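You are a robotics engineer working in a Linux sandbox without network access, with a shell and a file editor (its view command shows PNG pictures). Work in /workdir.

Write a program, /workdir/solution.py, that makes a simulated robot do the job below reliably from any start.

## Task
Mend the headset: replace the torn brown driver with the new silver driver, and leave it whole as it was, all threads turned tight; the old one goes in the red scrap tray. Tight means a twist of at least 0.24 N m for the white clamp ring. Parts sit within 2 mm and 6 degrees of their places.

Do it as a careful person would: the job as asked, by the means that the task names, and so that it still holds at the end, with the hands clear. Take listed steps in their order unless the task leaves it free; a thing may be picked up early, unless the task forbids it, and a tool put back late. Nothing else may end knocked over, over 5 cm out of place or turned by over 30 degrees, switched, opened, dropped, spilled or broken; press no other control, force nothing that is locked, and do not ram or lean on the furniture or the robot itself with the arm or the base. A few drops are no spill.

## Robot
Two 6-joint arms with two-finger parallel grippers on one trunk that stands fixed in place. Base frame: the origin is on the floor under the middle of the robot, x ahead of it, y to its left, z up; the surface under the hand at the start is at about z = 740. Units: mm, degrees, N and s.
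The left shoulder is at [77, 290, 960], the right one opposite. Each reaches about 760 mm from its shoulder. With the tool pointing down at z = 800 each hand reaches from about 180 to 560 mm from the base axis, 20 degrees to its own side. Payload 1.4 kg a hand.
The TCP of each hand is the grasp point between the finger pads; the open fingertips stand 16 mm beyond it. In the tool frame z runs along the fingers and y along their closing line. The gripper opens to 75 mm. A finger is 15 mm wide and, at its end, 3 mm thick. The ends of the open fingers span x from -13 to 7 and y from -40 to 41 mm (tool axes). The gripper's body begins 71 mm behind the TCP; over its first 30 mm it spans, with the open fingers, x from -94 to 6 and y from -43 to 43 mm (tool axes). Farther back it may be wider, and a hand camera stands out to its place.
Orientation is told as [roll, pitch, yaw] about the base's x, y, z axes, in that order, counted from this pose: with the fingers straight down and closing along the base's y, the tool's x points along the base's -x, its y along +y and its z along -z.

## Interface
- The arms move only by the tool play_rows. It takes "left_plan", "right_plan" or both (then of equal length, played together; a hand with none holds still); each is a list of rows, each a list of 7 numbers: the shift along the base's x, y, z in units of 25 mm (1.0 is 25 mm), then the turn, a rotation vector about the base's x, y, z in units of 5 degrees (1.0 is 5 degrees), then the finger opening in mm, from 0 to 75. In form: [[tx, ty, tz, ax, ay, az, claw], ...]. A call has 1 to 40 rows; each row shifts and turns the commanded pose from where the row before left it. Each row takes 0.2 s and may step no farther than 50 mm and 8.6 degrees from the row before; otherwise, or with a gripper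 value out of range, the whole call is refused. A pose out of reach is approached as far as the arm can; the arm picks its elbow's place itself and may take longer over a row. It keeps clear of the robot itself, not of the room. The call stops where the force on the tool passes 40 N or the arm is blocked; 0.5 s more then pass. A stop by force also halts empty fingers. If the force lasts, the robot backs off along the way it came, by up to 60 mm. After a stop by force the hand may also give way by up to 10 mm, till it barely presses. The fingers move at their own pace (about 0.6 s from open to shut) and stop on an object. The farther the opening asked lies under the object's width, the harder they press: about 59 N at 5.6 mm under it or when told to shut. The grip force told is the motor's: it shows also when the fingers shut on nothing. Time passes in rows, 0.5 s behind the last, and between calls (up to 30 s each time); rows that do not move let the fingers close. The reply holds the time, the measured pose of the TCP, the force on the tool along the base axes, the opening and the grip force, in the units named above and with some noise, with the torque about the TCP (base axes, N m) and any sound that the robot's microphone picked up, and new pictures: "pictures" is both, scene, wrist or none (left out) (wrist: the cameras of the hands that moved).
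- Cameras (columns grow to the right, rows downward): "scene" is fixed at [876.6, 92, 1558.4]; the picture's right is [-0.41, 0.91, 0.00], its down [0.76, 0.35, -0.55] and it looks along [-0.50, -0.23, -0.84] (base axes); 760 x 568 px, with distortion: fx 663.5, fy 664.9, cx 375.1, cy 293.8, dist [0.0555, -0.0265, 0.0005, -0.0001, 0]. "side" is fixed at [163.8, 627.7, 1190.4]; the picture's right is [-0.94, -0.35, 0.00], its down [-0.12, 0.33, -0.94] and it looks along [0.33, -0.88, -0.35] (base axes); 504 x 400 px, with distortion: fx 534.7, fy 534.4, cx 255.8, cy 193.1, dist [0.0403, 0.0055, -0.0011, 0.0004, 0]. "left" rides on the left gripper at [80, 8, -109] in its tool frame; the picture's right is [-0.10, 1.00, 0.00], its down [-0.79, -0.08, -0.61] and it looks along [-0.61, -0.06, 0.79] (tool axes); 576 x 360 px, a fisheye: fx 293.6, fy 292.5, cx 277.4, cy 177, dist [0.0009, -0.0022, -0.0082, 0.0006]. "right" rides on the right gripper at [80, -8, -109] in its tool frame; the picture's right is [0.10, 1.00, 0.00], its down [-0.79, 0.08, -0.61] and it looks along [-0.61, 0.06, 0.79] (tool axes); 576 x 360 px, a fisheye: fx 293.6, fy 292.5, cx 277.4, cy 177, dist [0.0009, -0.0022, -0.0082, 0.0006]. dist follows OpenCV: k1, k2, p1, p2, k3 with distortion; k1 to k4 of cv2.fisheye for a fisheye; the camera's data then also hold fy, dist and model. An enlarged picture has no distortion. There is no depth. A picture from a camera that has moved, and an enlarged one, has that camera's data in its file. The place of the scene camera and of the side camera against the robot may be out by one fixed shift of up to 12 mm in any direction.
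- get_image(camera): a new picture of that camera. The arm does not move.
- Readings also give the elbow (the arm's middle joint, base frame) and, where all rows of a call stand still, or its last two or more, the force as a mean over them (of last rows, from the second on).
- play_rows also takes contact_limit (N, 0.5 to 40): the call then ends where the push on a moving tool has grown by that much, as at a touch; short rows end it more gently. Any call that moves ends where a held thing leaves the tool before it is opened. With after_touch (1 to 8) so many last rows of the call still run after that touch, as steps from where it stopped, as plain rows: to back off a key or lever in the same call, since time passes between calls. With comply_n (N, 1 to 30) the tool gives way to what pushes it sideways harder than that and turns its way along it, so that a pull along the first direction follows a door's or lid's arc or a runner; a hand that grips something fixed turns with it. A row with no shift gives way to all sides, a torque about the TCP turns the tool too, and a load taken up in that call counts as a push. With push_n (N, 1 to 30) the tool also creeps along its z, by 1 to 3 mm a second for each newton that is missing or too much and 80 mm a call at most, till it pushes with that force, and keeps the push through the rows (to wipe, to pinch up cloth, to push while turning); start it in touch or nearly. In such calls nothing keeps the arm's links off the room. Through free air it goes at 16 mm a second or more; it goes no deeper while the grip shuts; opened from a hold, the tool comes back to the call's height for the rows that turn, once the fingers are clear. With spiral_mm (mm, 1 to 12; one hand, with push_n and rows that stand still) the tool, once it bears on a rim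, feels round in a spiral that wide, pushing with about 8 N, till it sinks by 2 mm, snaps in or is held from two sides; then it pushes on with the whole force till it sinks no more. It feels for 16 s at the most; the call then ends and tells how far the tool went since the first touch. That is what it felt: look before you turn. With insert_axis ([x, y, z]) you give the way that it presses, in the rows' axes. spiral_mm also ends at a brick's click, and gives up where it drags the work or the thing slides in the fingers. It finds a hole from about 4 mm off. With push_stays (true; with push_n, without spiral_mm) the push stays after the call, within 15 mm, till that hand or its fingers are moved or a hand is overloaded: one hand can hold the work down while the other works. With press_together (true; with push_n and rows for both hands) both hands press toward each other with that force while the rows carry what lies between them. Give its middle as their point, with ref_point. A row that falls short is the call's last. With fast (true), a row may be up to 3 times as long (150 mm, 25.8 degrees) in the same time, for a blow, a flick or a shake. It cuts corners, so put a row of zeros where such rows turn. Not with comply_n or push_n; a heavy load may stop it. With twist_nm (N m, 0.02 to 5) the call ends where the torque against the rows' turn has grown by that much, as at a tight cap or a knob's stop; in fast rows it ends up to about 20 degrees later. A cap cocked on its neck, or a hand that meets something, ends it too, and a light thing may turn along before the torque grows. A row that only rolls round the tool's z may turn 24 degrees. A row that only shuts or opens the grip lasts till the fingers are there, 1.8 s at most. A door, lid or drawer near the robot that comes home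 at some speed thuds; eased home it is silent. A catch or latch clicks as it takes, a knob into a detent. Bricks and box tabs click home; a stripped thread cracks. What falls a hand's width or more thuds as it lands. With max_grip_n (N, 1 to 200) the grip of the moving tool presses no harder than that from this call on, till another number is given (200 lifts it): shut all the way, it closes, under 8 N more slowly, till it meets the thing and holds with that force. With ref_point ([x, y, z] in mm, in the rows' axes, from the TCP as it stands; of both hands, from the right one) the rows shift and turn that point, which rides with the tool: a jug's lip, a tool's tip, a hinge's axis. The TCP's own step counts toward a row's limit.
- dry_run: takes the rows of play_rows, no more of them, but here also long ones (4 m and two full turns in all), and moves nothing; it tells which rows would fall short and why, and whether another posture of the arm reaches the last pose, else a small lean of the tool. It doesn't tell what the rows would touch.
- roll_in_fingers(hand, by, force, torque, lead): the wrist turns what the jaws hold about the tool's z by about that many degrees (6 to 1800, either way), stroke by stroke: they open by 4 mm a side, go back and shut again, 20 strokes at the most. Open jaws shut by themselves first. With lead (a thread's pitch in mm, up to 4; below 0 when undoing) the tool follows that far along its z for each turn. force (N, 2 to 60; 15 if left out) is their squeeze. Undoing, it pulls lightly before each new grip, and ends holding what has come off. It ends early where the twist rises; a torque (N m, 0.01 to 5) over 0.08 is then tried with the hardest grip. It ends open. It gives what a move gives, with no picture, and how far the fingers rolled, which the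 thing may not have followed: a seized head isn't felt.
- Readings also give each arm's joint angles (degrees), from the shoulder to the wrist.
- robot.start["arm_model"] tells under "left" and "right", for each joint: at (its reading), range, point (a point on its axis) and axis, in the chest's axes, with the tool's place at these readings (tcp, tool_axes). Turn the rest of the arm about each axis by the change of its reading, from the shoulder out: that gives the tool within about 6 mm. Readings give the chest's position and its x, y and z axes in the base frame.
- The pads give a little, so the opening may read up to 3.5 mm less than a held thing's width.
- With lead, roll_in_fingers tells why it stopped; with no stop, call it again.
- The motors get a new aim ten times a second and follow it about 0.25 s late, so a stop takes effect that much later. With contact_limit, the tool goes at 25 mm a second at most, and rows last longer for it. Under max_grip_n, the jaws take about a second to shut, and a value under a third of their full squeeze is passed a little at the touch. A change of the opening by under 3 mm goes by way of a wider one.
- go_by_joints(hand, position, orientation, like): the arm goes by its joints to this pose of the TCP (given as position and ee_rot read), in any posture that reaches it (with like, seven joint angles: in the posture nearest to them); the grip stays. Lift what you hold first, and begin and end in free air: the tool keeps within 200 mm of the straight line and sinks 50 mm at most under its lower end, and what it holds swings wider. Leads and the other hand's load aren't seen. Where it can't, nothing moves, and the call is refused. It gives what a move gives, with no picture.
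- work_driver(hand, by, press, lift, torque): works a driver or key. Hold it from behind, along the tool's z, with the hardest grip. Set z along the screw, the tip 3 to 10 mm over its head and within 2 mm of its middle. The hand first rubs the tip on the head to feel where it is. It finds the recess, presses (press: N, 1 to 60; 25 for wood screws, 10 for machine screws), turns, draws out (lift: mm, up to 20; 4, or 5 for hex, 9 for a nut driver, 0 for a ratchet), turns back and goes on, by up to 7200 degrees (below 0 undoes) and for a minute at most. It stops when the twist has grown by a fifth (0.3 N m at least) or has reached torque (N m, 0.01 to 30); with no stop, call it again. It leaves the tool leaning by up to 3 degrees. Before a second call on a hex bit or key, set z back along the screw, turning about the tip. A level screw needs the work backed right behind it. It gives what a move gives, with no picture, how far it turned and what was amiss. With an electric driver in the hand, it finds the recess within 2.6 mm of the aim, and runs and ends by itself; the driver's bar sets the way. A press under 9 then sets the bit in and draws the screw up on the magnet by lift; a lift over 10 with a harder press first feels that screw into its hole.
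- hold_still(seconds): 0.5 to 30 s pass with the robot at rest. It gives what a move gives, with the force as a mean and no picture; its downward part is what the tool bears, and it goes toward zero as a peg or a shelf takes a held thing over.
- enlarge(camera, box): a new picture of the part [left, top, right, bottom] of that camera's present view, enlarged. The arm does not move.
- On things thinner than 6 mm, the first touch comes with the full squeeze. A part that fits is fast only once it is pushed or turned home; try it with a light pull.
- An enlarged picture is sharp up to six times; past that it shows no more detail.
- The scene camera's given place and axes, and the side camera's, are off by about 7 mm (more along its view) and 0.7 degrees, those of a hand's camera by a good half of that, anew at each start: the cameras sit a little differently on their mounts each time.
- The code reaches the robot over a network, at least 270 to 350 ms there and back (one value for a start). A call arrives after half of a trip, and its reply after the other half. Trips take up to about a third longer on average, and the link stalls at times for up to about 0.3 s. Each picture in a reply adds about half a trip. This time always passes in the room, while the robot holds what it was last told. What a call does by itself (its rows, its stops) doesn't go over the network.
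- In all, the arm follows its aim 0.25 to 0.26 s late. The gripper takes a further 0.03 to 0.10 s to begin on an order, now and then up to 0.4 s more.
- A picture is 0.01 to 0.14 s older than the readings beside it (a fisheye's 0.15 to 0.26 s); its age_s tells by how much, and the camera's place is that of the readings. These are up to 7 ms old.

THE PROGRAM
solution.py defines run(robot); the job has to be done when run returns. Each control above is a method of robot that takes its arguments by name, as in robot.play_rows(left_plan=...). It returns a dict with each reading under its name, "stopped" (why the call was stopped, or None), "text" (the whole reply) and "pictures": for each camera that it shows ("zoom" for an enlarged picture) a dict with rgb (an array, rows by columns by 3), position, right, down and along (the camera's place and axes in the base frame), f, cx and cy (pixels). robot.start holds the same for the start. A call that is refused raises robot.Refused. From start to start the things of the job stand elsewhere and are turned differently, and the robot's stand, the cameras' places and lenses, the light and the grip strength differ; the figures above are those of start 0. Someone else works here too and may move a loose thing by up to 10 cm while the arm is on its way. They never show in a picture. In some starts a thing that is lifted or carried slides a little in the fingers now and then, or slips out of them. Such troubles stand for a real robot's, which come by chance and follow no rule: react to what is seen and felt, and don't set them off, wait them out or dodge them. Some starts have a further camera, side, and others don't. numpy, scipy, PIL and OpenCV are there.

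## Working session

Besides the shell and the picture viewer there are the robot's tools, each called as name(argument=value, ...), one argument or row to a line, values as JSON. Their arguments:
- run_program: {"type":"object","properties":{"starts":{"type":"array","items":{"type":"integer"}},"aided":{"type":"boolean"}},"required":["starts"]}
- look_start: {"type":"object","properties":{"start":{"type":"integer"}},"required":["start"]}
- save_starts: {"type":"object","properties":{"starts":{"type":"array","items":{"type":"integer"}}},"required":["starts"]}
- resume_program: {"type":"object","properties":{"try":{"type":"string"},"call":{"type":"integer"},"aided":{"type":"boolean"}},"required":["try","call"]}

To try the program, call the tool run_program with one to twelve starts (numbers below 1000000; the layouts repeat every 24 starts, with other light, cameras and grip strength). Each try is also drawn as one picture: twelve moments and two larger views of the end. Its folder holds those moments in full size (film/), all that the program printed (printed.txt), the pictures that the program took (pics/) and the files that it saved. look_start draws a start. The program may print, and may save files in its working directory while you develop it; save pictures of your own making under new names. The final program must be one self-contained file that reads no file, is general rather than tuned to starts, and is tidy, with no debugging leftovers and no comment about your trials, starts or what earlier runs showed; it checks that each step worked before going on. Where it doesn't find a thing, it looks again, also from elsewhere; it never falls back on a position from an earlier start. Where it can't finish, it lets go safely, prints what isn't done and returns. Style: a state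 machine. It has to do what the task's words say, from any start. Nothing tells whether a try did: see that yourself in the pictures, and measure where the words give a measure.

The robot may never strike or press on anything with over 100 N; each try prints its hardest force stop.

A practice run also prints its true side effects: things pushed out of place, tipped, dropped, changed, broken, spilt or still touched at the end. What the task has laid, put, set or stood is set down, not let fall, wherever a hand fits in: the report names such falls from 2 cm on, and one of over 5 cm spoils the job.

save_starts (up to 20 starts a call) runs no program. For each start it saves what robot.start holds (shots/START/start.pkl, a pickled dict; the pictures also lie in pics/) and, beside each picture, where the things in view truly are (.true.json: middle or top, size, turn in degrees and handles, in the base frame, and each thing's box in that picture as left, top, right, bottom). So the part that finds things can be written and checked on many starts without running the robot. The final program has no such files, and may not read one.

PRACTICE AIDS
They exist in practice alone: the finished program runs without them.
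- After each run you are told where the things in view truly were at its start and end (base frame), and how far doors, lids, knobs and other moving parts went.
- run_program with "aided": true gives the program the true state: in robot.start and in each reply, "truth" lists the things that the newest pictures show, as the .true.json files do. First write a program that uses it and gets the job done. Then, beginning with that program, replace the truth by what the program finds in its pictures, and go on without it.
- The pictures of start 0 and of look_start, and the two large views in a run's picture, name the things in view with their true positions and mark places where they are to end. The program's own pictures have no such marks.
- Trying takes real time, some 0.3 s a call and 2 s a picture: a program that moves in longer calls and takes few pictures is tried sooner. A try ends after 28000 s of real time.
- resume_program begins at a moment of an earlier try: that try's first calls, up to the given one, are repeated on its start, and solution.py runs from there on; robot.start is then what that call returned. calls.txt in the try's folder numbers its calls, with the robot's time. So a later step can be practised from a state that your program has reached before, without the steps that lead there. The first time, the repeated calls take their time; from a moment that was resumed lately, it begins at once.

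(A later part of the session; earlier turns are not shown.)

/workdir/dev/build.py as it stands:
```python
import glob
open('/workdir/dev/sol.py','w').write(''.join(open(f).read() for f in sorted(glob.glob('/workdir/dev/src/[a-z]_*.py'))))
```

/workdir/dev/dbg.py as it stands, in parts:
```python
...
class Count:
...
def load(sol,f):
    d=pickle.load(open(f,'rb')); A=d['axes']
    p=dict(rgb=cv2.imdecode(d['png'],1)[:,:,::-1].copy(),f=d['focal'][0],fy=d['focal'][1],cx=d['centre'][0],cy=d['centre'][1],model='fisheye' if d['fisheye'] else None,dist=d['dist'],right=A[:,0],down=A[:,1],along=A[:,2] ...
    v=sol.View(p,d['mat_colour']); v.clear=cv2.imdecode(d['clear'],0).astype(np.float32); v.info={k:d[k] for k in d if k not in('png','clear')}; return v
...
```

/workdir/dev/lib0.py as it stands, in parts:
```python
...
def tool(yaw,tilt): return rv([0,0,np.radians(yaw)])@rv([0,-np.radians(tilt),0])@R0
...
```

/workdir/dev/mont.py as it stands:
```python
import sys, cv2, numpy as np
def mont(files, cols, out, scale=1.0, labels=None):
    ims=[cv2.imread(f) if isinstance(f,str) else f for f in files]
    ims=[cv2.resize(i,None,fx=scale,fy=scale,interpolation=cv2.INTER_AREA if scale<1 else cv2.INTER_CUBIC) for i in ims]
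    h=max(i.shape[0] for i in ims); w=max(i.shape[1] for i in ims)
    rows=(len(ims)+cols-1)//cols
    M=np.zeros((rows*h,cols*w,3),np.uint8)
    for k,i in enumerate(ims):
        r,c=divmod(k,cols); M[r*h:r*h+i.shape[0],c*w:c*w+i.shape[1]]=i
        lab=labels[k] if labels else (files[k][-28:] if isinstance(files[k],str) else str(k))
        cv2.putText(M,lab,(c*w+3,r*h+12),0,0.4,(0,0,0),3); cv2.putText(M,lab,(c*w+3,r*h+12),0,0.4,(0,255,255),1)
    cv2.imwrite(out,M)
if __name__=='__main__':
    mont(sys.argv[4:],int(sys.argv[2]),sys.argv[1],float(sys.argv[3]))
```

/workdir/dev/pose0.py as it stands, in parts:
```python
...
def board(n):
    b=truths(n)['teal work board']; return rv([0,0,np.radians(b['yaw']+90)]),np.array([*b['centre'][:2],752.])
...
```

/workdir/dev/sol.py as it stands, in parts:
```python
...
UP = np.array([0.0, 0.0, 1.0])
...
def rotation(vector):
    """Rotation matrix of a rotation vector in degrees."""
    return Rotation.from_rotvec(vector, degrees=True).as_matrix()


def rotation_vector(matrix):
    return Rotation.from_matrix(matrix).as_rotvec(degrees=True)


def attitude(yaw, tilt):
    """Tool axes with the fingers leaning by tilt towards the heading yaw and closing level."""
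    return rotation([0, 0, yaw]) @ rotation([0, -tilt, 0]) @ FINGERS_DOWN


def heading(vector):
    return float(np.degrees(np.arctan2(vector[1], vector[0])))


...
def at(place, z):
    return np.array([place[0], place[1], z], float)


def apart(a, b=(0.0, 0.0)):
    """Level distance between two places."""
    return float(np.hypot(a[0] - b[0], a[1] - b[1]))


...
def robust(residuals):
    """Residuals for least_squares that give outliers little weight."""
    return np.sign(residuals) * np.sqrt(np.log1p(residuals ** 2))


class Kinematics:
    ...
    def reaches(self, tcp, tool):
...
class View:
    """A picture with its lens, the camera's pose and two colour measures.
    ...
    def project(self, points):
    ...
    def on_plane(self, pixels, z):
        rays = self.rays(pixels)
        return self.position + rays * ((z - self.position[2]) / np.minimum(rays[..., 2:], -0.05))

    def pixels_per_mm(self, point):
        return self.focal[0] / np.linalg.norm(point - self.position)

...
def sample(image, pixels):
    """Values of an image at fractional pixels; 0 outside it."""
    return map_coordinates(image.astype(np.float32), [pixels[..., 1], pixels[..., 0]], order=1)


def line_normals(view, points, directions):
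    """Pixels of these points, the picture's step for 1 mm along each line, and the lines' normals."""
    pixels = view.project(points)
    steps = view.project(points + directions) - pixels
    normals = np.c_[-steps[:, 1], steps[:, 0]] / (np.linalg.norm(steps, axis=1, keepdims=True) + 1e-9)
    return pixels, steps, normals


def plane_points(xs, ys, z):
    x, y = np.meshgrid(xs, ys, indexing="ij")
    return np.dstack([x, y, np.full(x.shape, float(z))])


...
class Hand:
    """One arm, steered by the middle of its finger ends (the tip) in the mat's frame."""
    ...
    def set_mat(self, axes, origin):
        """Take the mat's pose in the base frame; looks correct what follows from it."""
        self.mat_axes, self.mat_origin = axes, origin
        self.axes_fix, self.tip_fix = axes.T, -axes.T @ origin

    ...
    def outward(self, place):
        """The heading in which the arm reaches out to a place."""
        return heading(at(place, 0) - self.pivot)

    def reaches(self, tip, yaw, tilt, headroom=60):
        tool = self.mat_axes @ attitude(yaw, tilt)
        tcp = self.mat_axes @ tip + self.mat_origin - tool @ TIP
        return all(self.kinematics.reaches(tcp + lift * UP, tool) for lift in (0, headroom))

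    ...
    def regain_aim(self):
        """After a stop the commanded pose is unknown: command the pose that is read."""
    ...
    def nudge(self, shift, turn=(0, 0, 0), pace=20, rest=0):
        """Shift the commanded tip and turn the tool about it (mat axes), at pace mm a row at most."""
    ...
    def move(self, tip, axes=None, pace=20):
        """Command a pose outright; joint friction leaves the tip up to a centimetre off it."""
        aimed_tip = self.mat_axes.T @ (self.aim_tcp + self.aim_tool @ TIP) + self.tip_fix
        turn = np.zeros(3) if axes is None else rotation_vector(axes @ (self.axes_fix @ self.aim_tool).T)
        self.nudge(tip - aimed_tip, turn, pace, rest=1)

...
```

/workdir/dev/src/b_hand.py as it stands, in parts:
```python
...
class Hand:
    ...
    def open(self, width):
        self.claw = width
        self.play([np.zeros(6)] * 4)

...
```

View /workdir/dev/m.png

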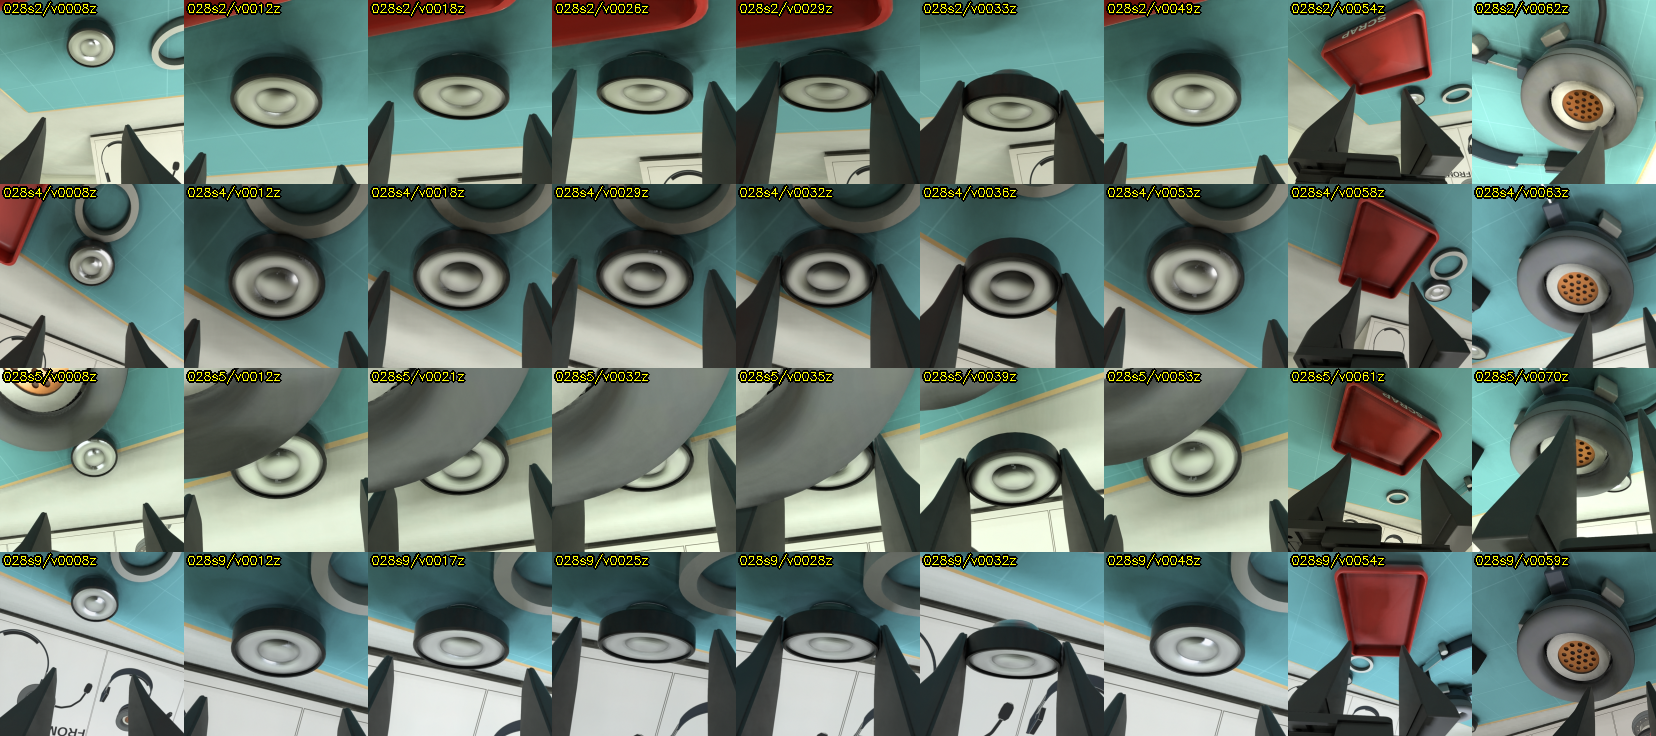

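```bash
cd /workdir; cat > solution.py <<'E'
import sys; sys.path.insert(0,'/workdir/dev')
import sol,dbg,time,lib1
from sol import *
def run(robot):
    rb=dbg.Count(robot); L=Hand(rb,'left'); L.set_mat(*lib1.board(5))
    def show(tag): print(tag,'tip',L.tip,'err',L.tcp-L.aim_tcp,rotation_vector(L.tool@L.aim_tool.T),'q',np.array(L.joints), '| t',rb.last['t'],[l for l in rb.last['text'].split('\n') if not l.startswith(('left_','right_','chest','t:'))])
    g=np.array([147,33,12.]); ax=attitude(L.outward(g),18)
    for z in (120,100,70,40,70,100,130,160,100):
        print('reach',z,L.reaches(at(g,z),L.outward(g),18,0)); L.move(at(g,z),ax); show(z)
    C=np.array([62,30,100.]); L.move(C,attitude(L.outward(C),10)); show('cup'); L.nudge([0,0,-20]); show('cup')
    print(rb.dry_run(left_plan=[[1,0,0,0,0,0,75]]*6)['text'])
    L.regain_aim(); show('regain')
    for i in range(12): L.nudge([10,-3,0]); show(i)
    for i in range(4): L.nudge([-30,9,0]); show(i)
E
```

```text
(no output)
```

run_program(
  starts=[5],
  aided=true,
)

```text
start 5: the program ran to its end; ended at 37 s after 29 calls; force stops 0; side effects: none; picture: runs/029_start5/film.png
truly, at the start (base frame, mm): new silver driver middle [582.0, 148.0, 760.0], turned 102.0 degrees; copper grille middle [497.0, 145.0, 789.0], turned -90.0 degrees; white clamp ring middle [497.0, 145.0, 787.0], turned -90.0 degrees; grey ear pad middle [497.0, 145.0, 793.0], turned -90.0 degrees; torn brown driver middle [497.0, 145.0, 783.0], turned -90.0 degrees; scrap top [395.0, -165.0, 756.0], turned -90.0 degrees; one-ear headset middle [437.0, 148.0, 768.0], turned -90.0 degrees; red scrap tray middle [395.0, -165.0, 763.0], turned -90.0 degrees; teal work board middle [435.0, 115.0, 756.0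], turned -90.0 degrees
truly, at the end (base frame, mm): new silver driver middle [582.0, 148.0, 760.0], turned 102.0 degrees; copper grille middle [495.0, 145.0, 789.0], turned -91.0 degrees; white clamp ring middle [495.0, 145.0, 787.0], turned -91.0 degrees; grey ear pad middle [495.0, 145.0, 793.0], turned -91.0 degrees; torn brown driver middle [495.0, 145.0, 783.0], turned -91.0 degrees; scrap top [395.0, -165.0, 756.0], turned -90.0 degrees; one-ear headset middle [435.0, 149.0, 768.0], turned -91.0 degrees; teal work board middle [435.0, 115.0, 756.0], turned -90.0 degrees; red scrap tray middle [395.0, -165.0, 763.0], turned -90.0 degrees; headset leaflet middle [785.0, 17.0, 873.0], turned -99.0 degrees
ol's z of: [20.0, -20.0]"]
7 tip [123.27  12.06  55.17] err [-19.9   5.   -2.8] [0.25 0.44 0.22] q [19.2 76.7  0.  16.7 75.9 90.3  0.6] | t 27.5 ["left hand out of reach, approached as far as the arm can: row 1 (row 1: the arm can't take that pose from this posture; short by 10.0 mm and 0.0 degrees)", "left joints allow a turn about the tool's z of: [20.0, -20.0]"]
8 tip [132.21   9.32  70.05] err [-21.6   5.5  12. ] [-0.71 -2.08  0.2 ] q [19.2 75.   0.  17.  74.7 90.3  0.6] | t 28.5 ["left hand out of reach, approached as far as the arm can: row 1 (row 1: the arm can't take that pose from this posture; short by 9.0 mm and 0.0 degrees)", "left joints allow a turn about the tool's z of: [120.0, -120.0]"]
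9 tip [127.37  10.93  63.11] err [-36.1  10.    5.1] [-0.26 -0.76  0.2 ] q [19.2 75.6  0.  17.2 75.2 90.3  0.6] | t 29.5 ["left hand out of reach, approached as far as the arm can: row 1 (row 1: the arm can't take that pose from this posture; short by 10.0 mm and 0.0 degrees)", "left joints allow a turn about the tool's z of: [120.0, -120.0]"]
10 tip [129.19  10.29  65.22] err [-44.4  12.4   7.2] [-0.42 -1.23  0.2 ] q [19.2 75.6  0.  16.7 75.2 90.3  0.6] | t 30.6 ["left hand out of reach, approached as far as the arm can: row 1 (row 1: the arm can't take that pose from this posture; short by 10.0 mm and 0.0 degrees)", "left joints allow a turn about the tool's z of: [120.0, -120.0]"]
11 tip [129.29  10.29  65.32] err [-54.3  15.4   7.3] [-0.42 -1.23  0.2 ] q [19.2 75.6  0.  16.7 75.2 90.3  0.6] | t 31.6 ["left hand out of reach, approached as far as the arm can: row 1 (row 1: the arm can't take that pose from this posture; short by 10.0 mm and 0.0 degrees)", "left joints allow a turn about the tool's z of: [120.0, -120.0]"]
0 tip [116.18  15.31  59.52] err [-38.1  11.6   1.4] [-1.13 -3.95  0.15] q [19.2 58.7  0.  51.4 54.6 90.5  0.5] | t 32.9 ["left joints allow a turn about the tool's z of: [120.0, -120.0]"]
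1 tip [105.81  19.62  59.54] err [-19.5   7.2   1.2] [-2.21 -8.13 -0.54] q [19.2 49.9  0.  68.5 42.1 90.6 -0.2] | t 34.1 ["left joints allow a turn about the tool's z of: [120.0, -120.0]"]
2 tip [50.08 37.37 55.75] err [-43.8  15.5  -2.3] [-0.49 -2.37  0.16] q [19.3 42.5  0.  81.9 42.  90.6  0.6] | t 35.3 ["left joints allow a turn about the tool's z of: [120.0, -120.0]"]
3 tip [ 7.21 50.1  53.08] err [-56.   19.   -4.9] [0.41 0.28 0.06] q [19.6 36.   0.  93.5 39.7 90.6  0.7] | t 36.5 ["left joints allow a turn about the tool's z of: [120.0, -120.0]"]
```

```bash
cd /workdir; cut -c1-330 runs/029_start5/printed.txt | sed 's/"left joints allow.*//' | head -40
```

```text
reach 120 False
120 tip [141.4   35.74 115.98] err [-5.27  2.65 -3.95] [0.29 1.37 0.41] q [16.1 68.9  0.  18.7 75.8 90.   0.3] | t 4.0 [
reach 100 False
100 tip [154.52  31.45 115.62] err [ 6.83 -1.35 15.45] [-0.89 -2.76  0.4 ] q [16.1 62.4  0.  32.3 64.4 90.   0.3] | t 5.2 [
reach 70 False
70 tip [143.86  35.26  72.03] err [-3.07  2.25  2.05] [-0.01  0.31  0.41] q [16.1 62.2  0.  42.  58.1 90.   0.3] | t 6.6 [
reach 40 True
40 tip [149.92  32.98  48.69] err [2.73 0.05 8.65] [-0.31 -0.74  0.31] q [16.2 63.4  0.  45.4 52.4 90.   0.3] | t 8.1 [
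reach 70 False
70 tip [142.79  35.53  57.68] err [ -3.87   2.45 -12.25] [0.3  1.37 0.31] q [16.1 64.1  0.  41.7 57.6 90.   0.2] | t 9.5 [
reach 100 False
100 tip [147.14  34.49  92.83] err [ 0.23  1.45 -7.15] [0.11 0.38 0.24] q [16.1 64.8  0.  32.3 65.2 90.   0.1] | t 10.9 [
reach 130 False
130 tip [144.79  35.07 124.04] err [-2.17  2.05 -5.95] [0.06 0.19 0.24] q [16.1 68.8  0.  17.2 76.2 90.   0.1] | t 12.2 ["left hand out of reach, approached as far as the arm can: row 2 (row 2: the arm can't take that pose from this posture; short by 7.0 mm and 0.0 degrees)", 
reach 160 False
160 tip [148.72  34.18 130.51] err [  1.43   1.25 -29.55] [-0.33 -1.15  0.24] q [16.1 68.6  0.  16.1 76.  90.   0.1] | t 13.2 ["left hand out of reach, approached as far as the arm can: row 1 (row 1: the arm can't take that pose from this posture; short by 9.0 mm and 0.0 degrees)", 
reach 100 False
100 tip [149.78  33.2   83.58] err [  2.23   0.35 -16.55] [-0.64 -2.21  0.24] q [16.1 59.7  0.  44.7 55.2 90.   0.1] | t 14.9 [
cup tip [65.33 31.88 61.29] err [  2.98   1.95 -38.74] [-0.36 -1.36  1.05] q [19.2 48.1  0.  70.4 50.1 90.2  0.7] | t 16.9 [
cup tip [63.28 30.99 57.98] err [  0.98   1.05 -22.04] [-0.3  -1.17  0.75] q [19.4 48.1  0.  71.2 49.5 90.2  0.6] | t 17.9 [
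left hand would fall short: row 3, 4, 5, 6 (row 3: the arm can't take that pose from this posture; short by 6.0 mm and 0.0 degrees; no clear posture reaches the last pose from here; it does with the tool turned by [-10.0, -28.0, 0.0] degrees about the base axes)
regain tip [63.38 31.79 57.78] err [ 0.1  0.8 -0.2] [0.  0.  0.1] q [19.3 48.1  0.  71.2 49.5 90.3  0.6] | t 19.3 []
0 tip [73.85 27.74 62.4 ] err [ 0.4 -0.2  4.4] [-0.23 -0.66  0.1 ] q [19.4 49.8  0.  67.  51.2 90.3  0.6] | t 20.3 [
1 tip [83.38 25.77 61.79] err [0.  0.8 3.8] [-0.13 -0.38  0.3 ] q [19.2 52.9  0.  61.5 54.  90.3  0.6] | t 21.3 [
2 tip [92.8  21.75 62.1 ] err [-0.6 -0.2  4.1] [-0.16 -0.47  0.2 ] q [19.3 55.9  0.  55.9 56.5 90.3  0.6] | t 22.3 [
3 tip [102.78  18.56  63.09] err [-0.6 -0.4  5.1] [-0.13 -0.38  0.2 ] q [19.2 59.7  0.  48.5 60.2 90.3  0.6] | t 23.4 [
4 tip [115.13  15.05  64.3 ] err [ 1.7 -0.9  6.3] [-0.19 -0.57  0.3 ] q [19.2 64.8  0.  38.4 65.  90.3  0.6] | t 24.4 [
5 tip [119.47  13.19  57.37] err [-3.6  0.1 -0.6] [0.38 0.82 0.22] q [19.2 72.8  0.  24.2 72.7 90.3  0.6] | t 25.4 [
6 tip [121.35  12.6   53.66] err [-11.7   2.5  -4.3] [0.41 0.92 0.22] q [19.2 76.7  0.  17.  76.1 90.3  0.6] | t 26.5 ["left hand out of reach, approached as far as the arm can: row 1 (row 1: the arm can't take that pose from this posture; short by 9.0 mm and 0.0 degrees)", 
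7 tip [123.27  12.06  55.17] err [-19.9   5.   -2.8] [0.25 0.44 0.22] q [19.2 76.7  0.  16.7 75.9 90.3  0.6] | t 27.5 ["left hand out of reach, approached as far as the arm can: row 1 (row 1: the arm can't take that pose from this posture; short by 10.0 mm and 0.0 degrees)", 
8 tip [132.21   9.32  70.05] err [-21.6   5.5  12. ] [-0.71 -2.08  0.2 ] q [19.2 75.   0.  17.  74.7 90.3  0.6] | t 28.5 ["left hand out of reach, approached as far as the arm can: row 1 (row 1: the arm can't take that pose from this posture; short by 9.0 mm and 0.0 degrees)", 
9 tip [127.37  10.93  63.11] err [-36.1  10.    5.1] [-0.26 -0.76  0.2 ] q [19.2 75.6  0.  17.2 75.2 90.3  0.6] | t 29.5 ["left hand out of reach, approached as far as the arm can: row 1 (row 1: the arm can't take that pose from this posture; short by 10.0 mm and 0.0 degrees)", 
10 tip [129.19  10.29  65.22] err [-44.4  12.4   7.2] [-0.42 -1.23  0.2 ] q [19.2 75.6  0.  16.7 75.2 90.3  0.6] | t 30.6 ["left hand out of reach, approached as far as the arm can: row 1 (row 1: the arm can't take that pose from this posture; short by 10.0 mm and 0.0 degrees)", 
11 tip [129.29  10.29  65.32] err [-54.3  15.4   7.3] [-0.42 -1.23  0.2 ] q [19.2 75.6  0.  16.7 75.2 90.3  0.6] | t 31.6 ["left hand out of reach, approached as far as the arm can: row 1 (row 1: the arm can't take that pose from this posture; short by 10.0 mm and 0.0 degrees)", 
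0 tip [116.18  15.31  59.52] err [-38.1  11.6   1.4] [-1.13 -3.95  0.15] q [19.2 58.7  0.  51.4 54.6 90.5  0.5] | t 32.9 [
1 tip [105.81  19.62  59.54] err [-19.5   7.2   1.2] [-2.21 -8.13 -0.54] q [19.2 49.9  0.  68.5 42.1 90.6 -0.2] | t 34.1 [
2 tip [50.08 37.37 55.75] err [-43.8  15.5  -2.3] [-0.49 -2.37  0.16] q [19.3 42.5  0.  81.9 42.  90.6  0.6] | t 35.3 [
3 tip [ 7.21 50.1  53.08] err [-56.   19.   -4.9] [0.41 0.28 0.06] q [19.6 36.   0.  93.5 39.7 90.6  0.7] | t 36.5 [
```

```bash
cd /workdir/dev; python3 - <<'E'
import cv2,pickle
from mont import mont
L=lambda f:cv2.imdecode(pickle.load(open('/workdir/runs/'+f+'.pkl','rb'))['png'],1)
R='/workdir/runs/027_start0/'
mont([R+'d.png',R+'g.png',R+'a.png',L('028_start9/v0032z'),L('028_start4/v0012z'),L('028_start9/v0059z')],3,'m.png',.85,list('abcdef'))
E
```

```text
(no output)
```

View /workdir/dev/m.png

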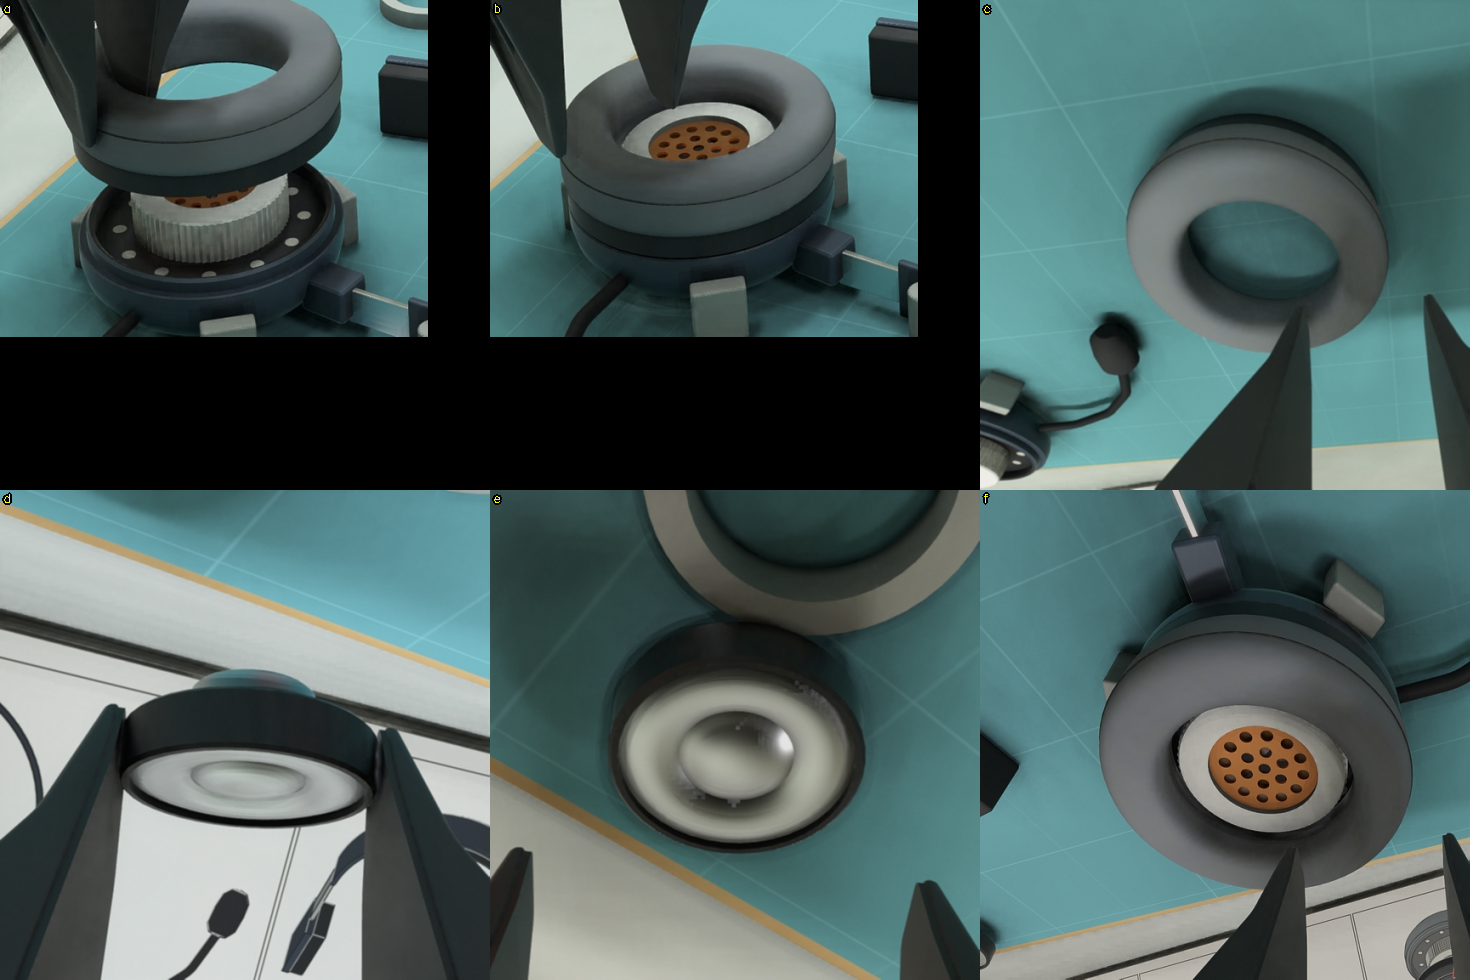

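```bash
cd /workdir/dev/src; cat > c_parts.py <<'E'

# ---------------------------------------------------------------- the parts

def warm(view):
    return np.minimum(view.warmth, 1.0)


def bright(view):
    return view.light


def dark(view):
    return -view.light


def white(view):
    return view.light + 1.5 * np.minimum(view.warmth, 0.5)


def colourless(view):
    return -np.minimum(np.abs(view.warmth - 0.45), 0.45)


def not_backdrop(view):
    """Low on the mat and on the pale table, high on grey and dark things."""
    return np.minimum(2 * np.minimum(view.warmth, 0.4), 2.0 - 2 * view.light)


@dataclass(frozen=True)
class Edge:
    """Where a colour measure drops as one leaves a round part.

    The edge is the silhouette of some circles (radius, height under the top), or of the hole they
    enclose, between two angles counted from the side that faces the camera.
    """
    measure: object
    circles: tuple
    arc: tuple = (0, 180)
    hole: bool = False


@dataclass(frozen=True)
class Part:
    name: str
    radius: float
    height: float
    edges: tuple
    face_radius: float
    face_warmth: tuple
    face_light: tuple


def rounding(radius, side):
    """Circles that make up the rounded top of the pad."""
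    return tuple((radius + side * 9.5 * np.sin(a), 9.5 * (np.cos(a) - 1)) for a in np.radians(range(0, 91, 10)))


PAD = Part("ear pad", 47.3, 29.0,
           (Edge(not_backdrop, rounding(37.6, 1), (85, 180)),
            Edge(bright, ((47.1, -20.5),), (0, 50)),
            Edge(warm, rounding(37.6, -1), (0, 60), hole=True)),
           37.5, (0.2, 0.8), (-0.7, 0.55))
RING = Part("clamp ring", 27.0, 15.0,
            (Edge(white, ((26.7, 0), (26.7, -15))),
             Edge(colourless, ((17.3, 0), (17.3, -2.5)), hole=True)),
            22.0, (0.25, 0.75), (-0.1, 1.3))
GRILLE = Part("grille", 22.5, 5.9,
              (Edge(warm, ((22.2, 0),), (90, 180)), Edge(bright, ((22.2, -0.3),), (0, 80))),
              19.0, (0.8, 1.9), (-0.1, 1.3))
OLD_DRIVER = Part("torn driver", 20.0, 16.0,
                  (Edge(warm, ((18.2, 0),), (0, 90)), Edge(warm, ((18.2, -1),), (90, 180))),
                  16.0, (0.7, 1.6), (-1.1, 0.4))
NEW_DRIVER = Part("new driver", 20.0, 16.0,
                  (Edge(bright, ((18.2, 0),), (0, 90)), Edge(bright, ((18.2, -1),), (90, 180)),
                   Edge(dark, ((20.0, -0.2), (20.0, -9)))),
                  12.5, (0.15, 0.8), (-0.3, 1.3))


@dataclass
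class Sighting:
    """A part as seen: the middle of its top, its axis, and the share of its edges that was found."""
    top: np.ndarray
    axis: np.ndarray
    quality: float

    @property
    def lean(self):
        return float(np.degrees(np.arccos(min(1.0, self.axis[2]))))


def edge_points(edge, view, top, axes=np.eye(3)):
    """Points on an edge, in the part's axes, and the directions that lead off the part in the view."""
    camera = axes.T @ (view.position - top)
    angles = np.arange(edge.arc[0] + 2.5, edge.arc[1], 5)
    angles = np.radians(heading(camera) + np.r_[angles, -angles])
    outward = np.c_[np.cos(angles), np.sin(angles), 0 * angles]
    points = np.array([radius * outward + z * UP for radius, z in edge.circles])
    across = np.cross(np.cross(UP, outward), camera - points.mean(0))
    across *= (-1 if edge.hole else 1) / np.linalg.norm(across, axis=1, keepdims=True)
    return points[(points * across).sum(2).argmax(0), np.arange(len(angles))], across


def face_matches(view, part, top):
    angles = np.radians(np.arange(0, 360, 10))
    pixels = view.project(top + part.face_radius * np.c_[np.cos(angles), np.sin(angles), 0 * angles])
    pixels = pixels[sample(view.clear, pixels) > 0.9]
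    warmth, light = sample(view.warmth, pixels), sample(view.light, pixels)
    fitting = ((part.face_warmth[0] < warmth) & (warmth < part.face_warmth[1])
               & (part.face_light[0] < light) & (light < part.face_light[1]))
    return len(pixels) >= 12 and fitting.mean() > 0.65


def scan(view, part, middle, reach, step, measures):
    """The place within reach of middle, at its height, where the part's edges stand out best."""
    offsets = np.arange(-reach, reach + 0.01, step)
    tops = (middle + plane_points(offsets, offsets, 0)).reshape(-1, 1, 3)
    votes = []
    for edge, image in zip(part.edges, measures):
        points, across = (rows[::2] for rows in edge_points(edge, view, middle))
        inside, outside = [view.project(tops + points + side * 0.7 * step * across) for side in (-1, 1)]
        shown = sample(view.clear, inside) * sample(view.clear, outside)
        votes.append(np.clip((sample(image, inside) - sample(image, outside)) / 0.35, -0.5, 1) * shown)
    score = np.hstack(votes).mean(1)
    return score.max(), tops[score.argmax(), 0]


def fit_part(view, part, guess, reach=8.0, free=False):
    """The part near the guessed top, or None.  It lies level at that height unless free."""
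    measures = [edge.measure(view) for edge in part.edges]
    top = scan(view, part, np.asarray(guess, float), reach, 1.5, measures)[1]
    doubt = np.array([20, 20, 4, 8, 8] if free else [20, 20, 0.01, 0.01, 0.01])
    blur = max(0.3, 1.2 / view.pixels_per_mm(top))

    def pose(change):
        return top + change[:3], rotation([change[3], change[4], 0])

    change, quality = np.zeros(5), 0.0
    for window in (3.0, 2.0, 1.0, 1.0):
        place, axes = pose(change)
        window += blur
        offsets = np.linspace(-window, window, 41)
        rows, shown = [], 0
        for edge, image in zip(part.edges, measures):
            points, across = edge_points(edge, view, place, axes)
            pixels, steps, _ = line_normals(view, place + points @ axes.T, across @ axes.T)
            line = pixels[:, None] + offsets[:, None] * steps[:, None]
            drop = sample(image, line - blur * steps[:, None]) - sample(image, line + blur * steps[:, None])
            weights = np.maximum(drop - 0.8 * drop.max(1, keepdims=True), 0) + 1e-9
            weights *= np.abs(offsets - offsets[drop.argmax(1), None]) < 1.5 * blur
            seen = pixels + (weights @ offsets / weights.sum(1))[:, None] * steps
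            clear = sample(view.clear, line).min(1) > 0.9
            shown += clear.sum()
            rows.append(np.c_[points, seen, steps / (steps ** 2).sum(1, keepdims=True)][clear & (drop.max(1) > 0.1)])
        rows = np.vstack(rows)
        if len(rows) < 20:
            return None

        def residuals(change):
            place, axes = pose(change)
            misses = ((view.project(place + rows[:, :3] @ axes.T) - rows[:, 3:5]) * rows[:, 5:]).sum(1)
            return np.r_[robust(misses / (0.25 * window)), change / doubt]

        fit = least_squares(residuals, change, x_scale=np.minimum(doubt, 1), max_nfev=25)
        change, quality = fit.x, (np.abs(fit.fun[:-5]) < 1).sum() / shown
    place, axes = pose(change)
    return Sighting(place, axes[:, 2], quality) if quality > 0.45 and face_matches(view, part, place) else None


def search(view, part, z):
    """Places all over the mat and round it where the part may lie with its top at z, best first."""
    measures = [edge.measure(view) for edge in part.edges]
    found = []
    for middle in plane_points(np.arange(-175, 176, 50), np.arange(-425, 426, 50), z).reshape(-1, 3):
        pixels = view.project(middle + plane_points(*[np.arange(-30, 31, 6)] * 2, 0))
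        if sample((view.clear > 0) & ~view.mat, pixels).mean() > 0.04:
            found.append(scan(view, part, middle, 25, 2.5, measures))
    places = []
    for score, top in sorted(found, key=lambda entry: -entry[0]):
        if score > 0.25 and face_matches(view, part, top) and all(apart(top, other) > 15 for other in places):
            places.append(top)
    return places


DOT_CIRCLE, DOT_HEIGHT, DOT_COUNT = 32.0, 25.6, 12


def fit_cup(view, guess):
    """The cup's axis from the white dots on its baffle, with z = how far it is lifted; or None."""
    grey = cv2.GaussianBlur(view.rgb.astype(np.float32).mean(2), (0, 0), 1)
    size = int(7 * view.pixels_per_mm(at(guess, DOT_HEIGHT))) | 1
    around = cv2.morphologyEx(grey, cv2.MORPH_OPEN, cv2.getStructuringElement(cv2.MORPH_ELLIPSE, (size, size)))
    peak = cv2.dilate(grey, np.ones((size // 2, size // 2)))
    blobs = ((grey > 1.5 * around + 8) & (grey > (peak + around) / 2)).astype(np.uint8)
    dots = []
    for outline in cv2.findContours(blobs, cv2.RETR_EXTERNAL, cv2.CHAIN_APPROX_NONE)[0]:
        rim = view.on_plane(outline[:, 0], DOT_HEIGHT)
        middle = (rim.max(0) + rim.min(0)) / 2
        radii = np.linalg.norm(rim - middle, axis=1)
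        if len(rim) >= 12 and 1.6 < radii.mean() < 2.9 and radii.std() < 0.12 * radii.mean() and 22 < apart(middle, guess) < 44:
            dots.append(middle)
    if len(dots) < 4:
        return None
    dots = np.array(dots)
    middle = least_squares(lambda m: np.linalg.norm(dots[:, :2] - m, axis=1) - DOT_CIRCLE, guess[:2], loss="soft_l1").x
    angles = np.arctan2(dots[:, 1] - middle[1], dots[:, 0] - middle[0])
    pitch = 2 * np.pi / DOT_COUNT
    phase = np.angle(np.exp(1j * DOT_COUNT * angles).sum()) / DOT_COUNT
    angles = np.round((angles - phase) / pitch) * pitch

    def residuals(x):
        ring = DOT_CIRCLE * np.c_[np.cos(angles + x[3]), np.sin(angles + x[3]), 0 * angles]
        return (view.on_plane(view.project(x[:3] + DOT_HEIGHT * UP + ring), DOT_HEIGHT) - dots)[:, :2].ravel()

    fit = least_squares(residuals, [*middle, 0, phase], loss="soft_l1", f_scale=0.2, x_scale=[1, 1, 1, 0.03])
    return fit.x[:3] if np.median(np.abs(fit.fun)) < 0.4 else None

E
cd ..; python3 build.py; cat > ov.py <<'E'
import pickle,glob,sys,time,cv2,numpy as np,dbg,sol
from sol import *
from mont import mont
def old(f):
    c=pickle.load(open(f'/workdir/runs/{f}.pkl','rb')); return View(c,np.log([94.,150,149]))
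def new(f): return dbg.load(sol,f'/workdir/runs/{f}.pkl')
def draw(v,part,s,crop=True):
    im=v.rgb[:,:,::-1].copy(); im[v.clear==0]//=2
    if s is None: return im
    A=sol.Rotation.align_vectors([s.axis],[UP])[0].as_matrix()
    for e,col in zip(part.edges,[(0,0,255),(255,0,255),(0,255,255),(0,255,0)]):
        for u in v.project(s.top+edge_points(e,v,s.top,A)[0]@A.T): cv2.circle(im,(int(u[0]*16),int(u[1]*16)),20,col,-1,cv2.LINE_AA,4)
    if crop:
        u=v.project(s.top-part.height/3*UP); r=(part.radius*1.15+4)*v.pixels_per_mm(s.top); k=200/r
        im=cv2.warpAffine(im,np.float32([[k,0,200-k*u[0]],[0,k,200-k*u[1]]]),(400,400))
    return im
def fmt(s): return 'None' if s is None else f'{s.top.round(1)} lean={np.degrees(s.axis[:2]).round(1)} q={s.quality:.2f}'
E
cat > t2.py <<'E'
from ov import *
cases=[(old('019_start0/a'),GRILLE,[62,30,39.4]),(old('019_start0/b'),GRILLE,[62,30,39.4]),(old('023_start0/a'),GRILLE,[52,311,5.9]),(old('023_start0/b'),GRILLE,[52,311,5.9]),(old('023_start0/f'),GRILLE,[62,30,39.4]),
(old('019_start0/e'),OLD_DRIVER,[62,30,38.7]),(old('019_start0/f'),OLD_DRIVER,[62,30,38.7]),
(old('023_start0/g'),RING,[53,229,15]),(old('023_start0/h'),RING,[53,229,15]),(old('023_start0/j'),RING,[62,30,45.5]),(old('010_start0/a'),RING,[62,30,44]),
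(old('027_start0/a'),PAD,[-44,253,29]),(old('027_start0/b'),PAD,[-44,253,29]),(old('027_start0/j'),PAD,[62,30,55]),(new('028_start9/v0059z'),PAD,[62,30,55]),(new('028_start4/v0063z'),PAD,[62,30,55]),(new('028_start2/v0062z'),PAD,[62,30,55]),
(new('028_start2/v0012z'),NEW_DRIVER,[54,-259,16]),(new('028_start2/v0026z'),NEW_DRIVER,[54,-259,16]),(new('028_start4/v0012z'),NEW_DRIVER,[118,-172,16]),(new('028_start4/v0032z'),NEW_DRIVER,[118,-172,16]),(new('028_start9/v0012z'),NEW_DRIVER,[132,-199,16]),(new('028_start9/v0028z'),NEW_DRIVER,[132,-199,16]),(new('028_start5/v0012z'),NEW_DRIVER,[147,33,16])]
ims=[]
for v,p,g in cases:
    t=time.time(); s=fit_part(v,p,g); f=fit_part(v,p,g,free=True); c=fit_cup(v,np.array([62,30,0.]))
    print(p.name,g,fmt(s),'|',fmt(f),'| cup',c,f'{time.time()-t:.1f}'); ims.append(cv2.resize(draw(v,p,s),(400,400)))
mont(ims,6,'m.png',.7)
E
python3 t2.py
```

```text
grille [62, 30, 39.4] [64.  33.1 39.4] lean=[-0.  0.] q=0.82 | [63.3 33.5 40.5] lean=[-0.6  0.2] q=1.00 | cup [64.3 32.6  0. ] 0.7
grille [62, 30, 39.4] [63.9 33.  39.4] lean=[-0.  0.] q=0.65 | [63.9 33.  39.6] lean=[-1.6  0.6] q=0.96 | cup [64.  32.7  0.1] 0.7
grille [52, 311, 5.9] [ 52.5 311.6   5.9] lean=[-0. -0.] q=0.96 | [ 52.6 311.5   5.8] lean=[-0.3 -0.3] q=0.96 | cup None 0.4
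grille [52, 311, 5.9] [ 51.8 309.5   5.9] lean=[-0. -0.] q=0.90 | [ 52.6 309.1   5. ] lean=[-0.6  0.3] q=0.97 | cup None 0.4
grille [62, 30, 39.4] [66.9 29.6 39.4] lean=[-0. -0.] q=0.54 | [65.  29.1 42.6] lean=[ 1.5 -7.3] q=1.00 | cup [63.9 31.6 -0.1] 0.4
torn driver [62, 30, 38.7] [64.2 32.  38.7] lean=[-0.  0.] q=0.72 | [62.6 32.7 41.2] lean=[0.  0.4] q=1.00 | cup [63.8 31.7  0.2] 0.4
torn driver [62, 30, 38.7] [64.  32.  38.7] lean=[-0.  0.] q=0.56 | [62.4 32.8 40.9] lean=[-0.5  0.6] q=1.00 | cup [63.7 31.7 -0. ] 0.3
clamp ring [53, 229, 15] [ 53.7 229.5  15. ] lean=[ 0. -0.] q=0.81 | [ 53.2 229.7  15.8] lean=[ 0.7 -0.4] q=0.81 | cup None 0.3
clamp ring [53, 229, 15] [ 53.3 229.1  15. ] lean=[-0.  0.] q=0.71 | [ 52.9 229.3  15.5] lean=[ 0.4 -0. ] q=0.70 | cup None 0.3
clamp ring [62, 30, 45.5] [64.8 31.6 45.5] lean=[0. 0.] q=0.56 | [63.9 32.3 47.2] lean=[4.  0.3] q=0.90 | cup [63.7 31.7 -0.1] 0.5
clamp ring [62, 30, 44] [65.2 33.5 44. ] lean=[-0. -0.] q=0.47 | [62.8 32.5 46.3] lean=[-0.1  1. ] q=0.73 | cup [63.8 32.5 -0.2] 0.5
ear pad [-44, 253, 29] None | [-44.6 252.6  30.8] lean=[-1.3  0.3] q=0.89 | cup None 0.4
ear pad [-44, 253, 29] [-44.3 252.7  29. ] lean=[-0.  0.] q=0.52 | [-45.6 253.1  31.1] lean=[-0.7  1. ] q=0.88 | cup None 0.2
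ear pad [62, 30, 55] None | [63.7 28.3 57.8] lean=[-0.3 -0.9] q=0.68 | cup None 0.3
ear pad [62, 30, 55] None | [62.3 30.4 58.1] lean=[0.4 0. ] q=0.57 | cup None 0.4
ear pad [62, 30, 55] None | [62.2 30.3 58.1] lean=[-0.4 -0.3] q=0.67 | cup None 0.4
ear pad [62, 30, 55] None | [62.6 30.2 58.1] lean=[ 0.1 -0.3] q=0.64 | cup None 0.4
new driver [54, -259, 16] [  55.2 -259.2   16. ] lean=[ 0. -0.] q=0.76 | [  56.1 -259.5   15.3] lean=[0.1 0.1] q=0.88 | cup None 0.3
new driver [54, -259, 16] [  55.2 -259.1   16. ] lean=[-0.  0.] q=0.74 | [  56.9 -259.8   15.2] lean=[-0.6  0. ] q=0.82 | cup None 0.3
new driver [118, -172, 16] [ 119.5 -170.8   16. ] lean=[ 0. -0.] q=0.57 | [ 119.  -171.3   16.8] lean=[2.7 1. ] q=0.53 | cup None 0.4
new driver [118, -172, 16] [ 119.3 -171.9   16. ] lean=[0. 0.] q=0.54 | [ 118.2 -172.6   17.6] lean=[3.3 2.7] q=0.55 | cup None 0.3
new driver [132, -199, 16] [ 133.  -198.5   16. ] lean=[0. 0.] q=0.88 | [ 133.8 -198.1   15.5] lean=[-0.3 -0. ] q=0.92 | cup None 0.2
new driver [132, -199, 16] [ 134.3 -198.    16. ] lean=[-0. -0.] q=0.83 | [ 136.  -196.9   15.2] lean=[-1.2 -0. ] q=0.88 | cup None 0.3
new driver [147, 33, 16] [147.9  33.   16. ] lean=[ 0. -0.] q=0.55 | [149.   32.8  15.2] lean=[0.8 1. ] q=0.55 | cup None 0.6
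```

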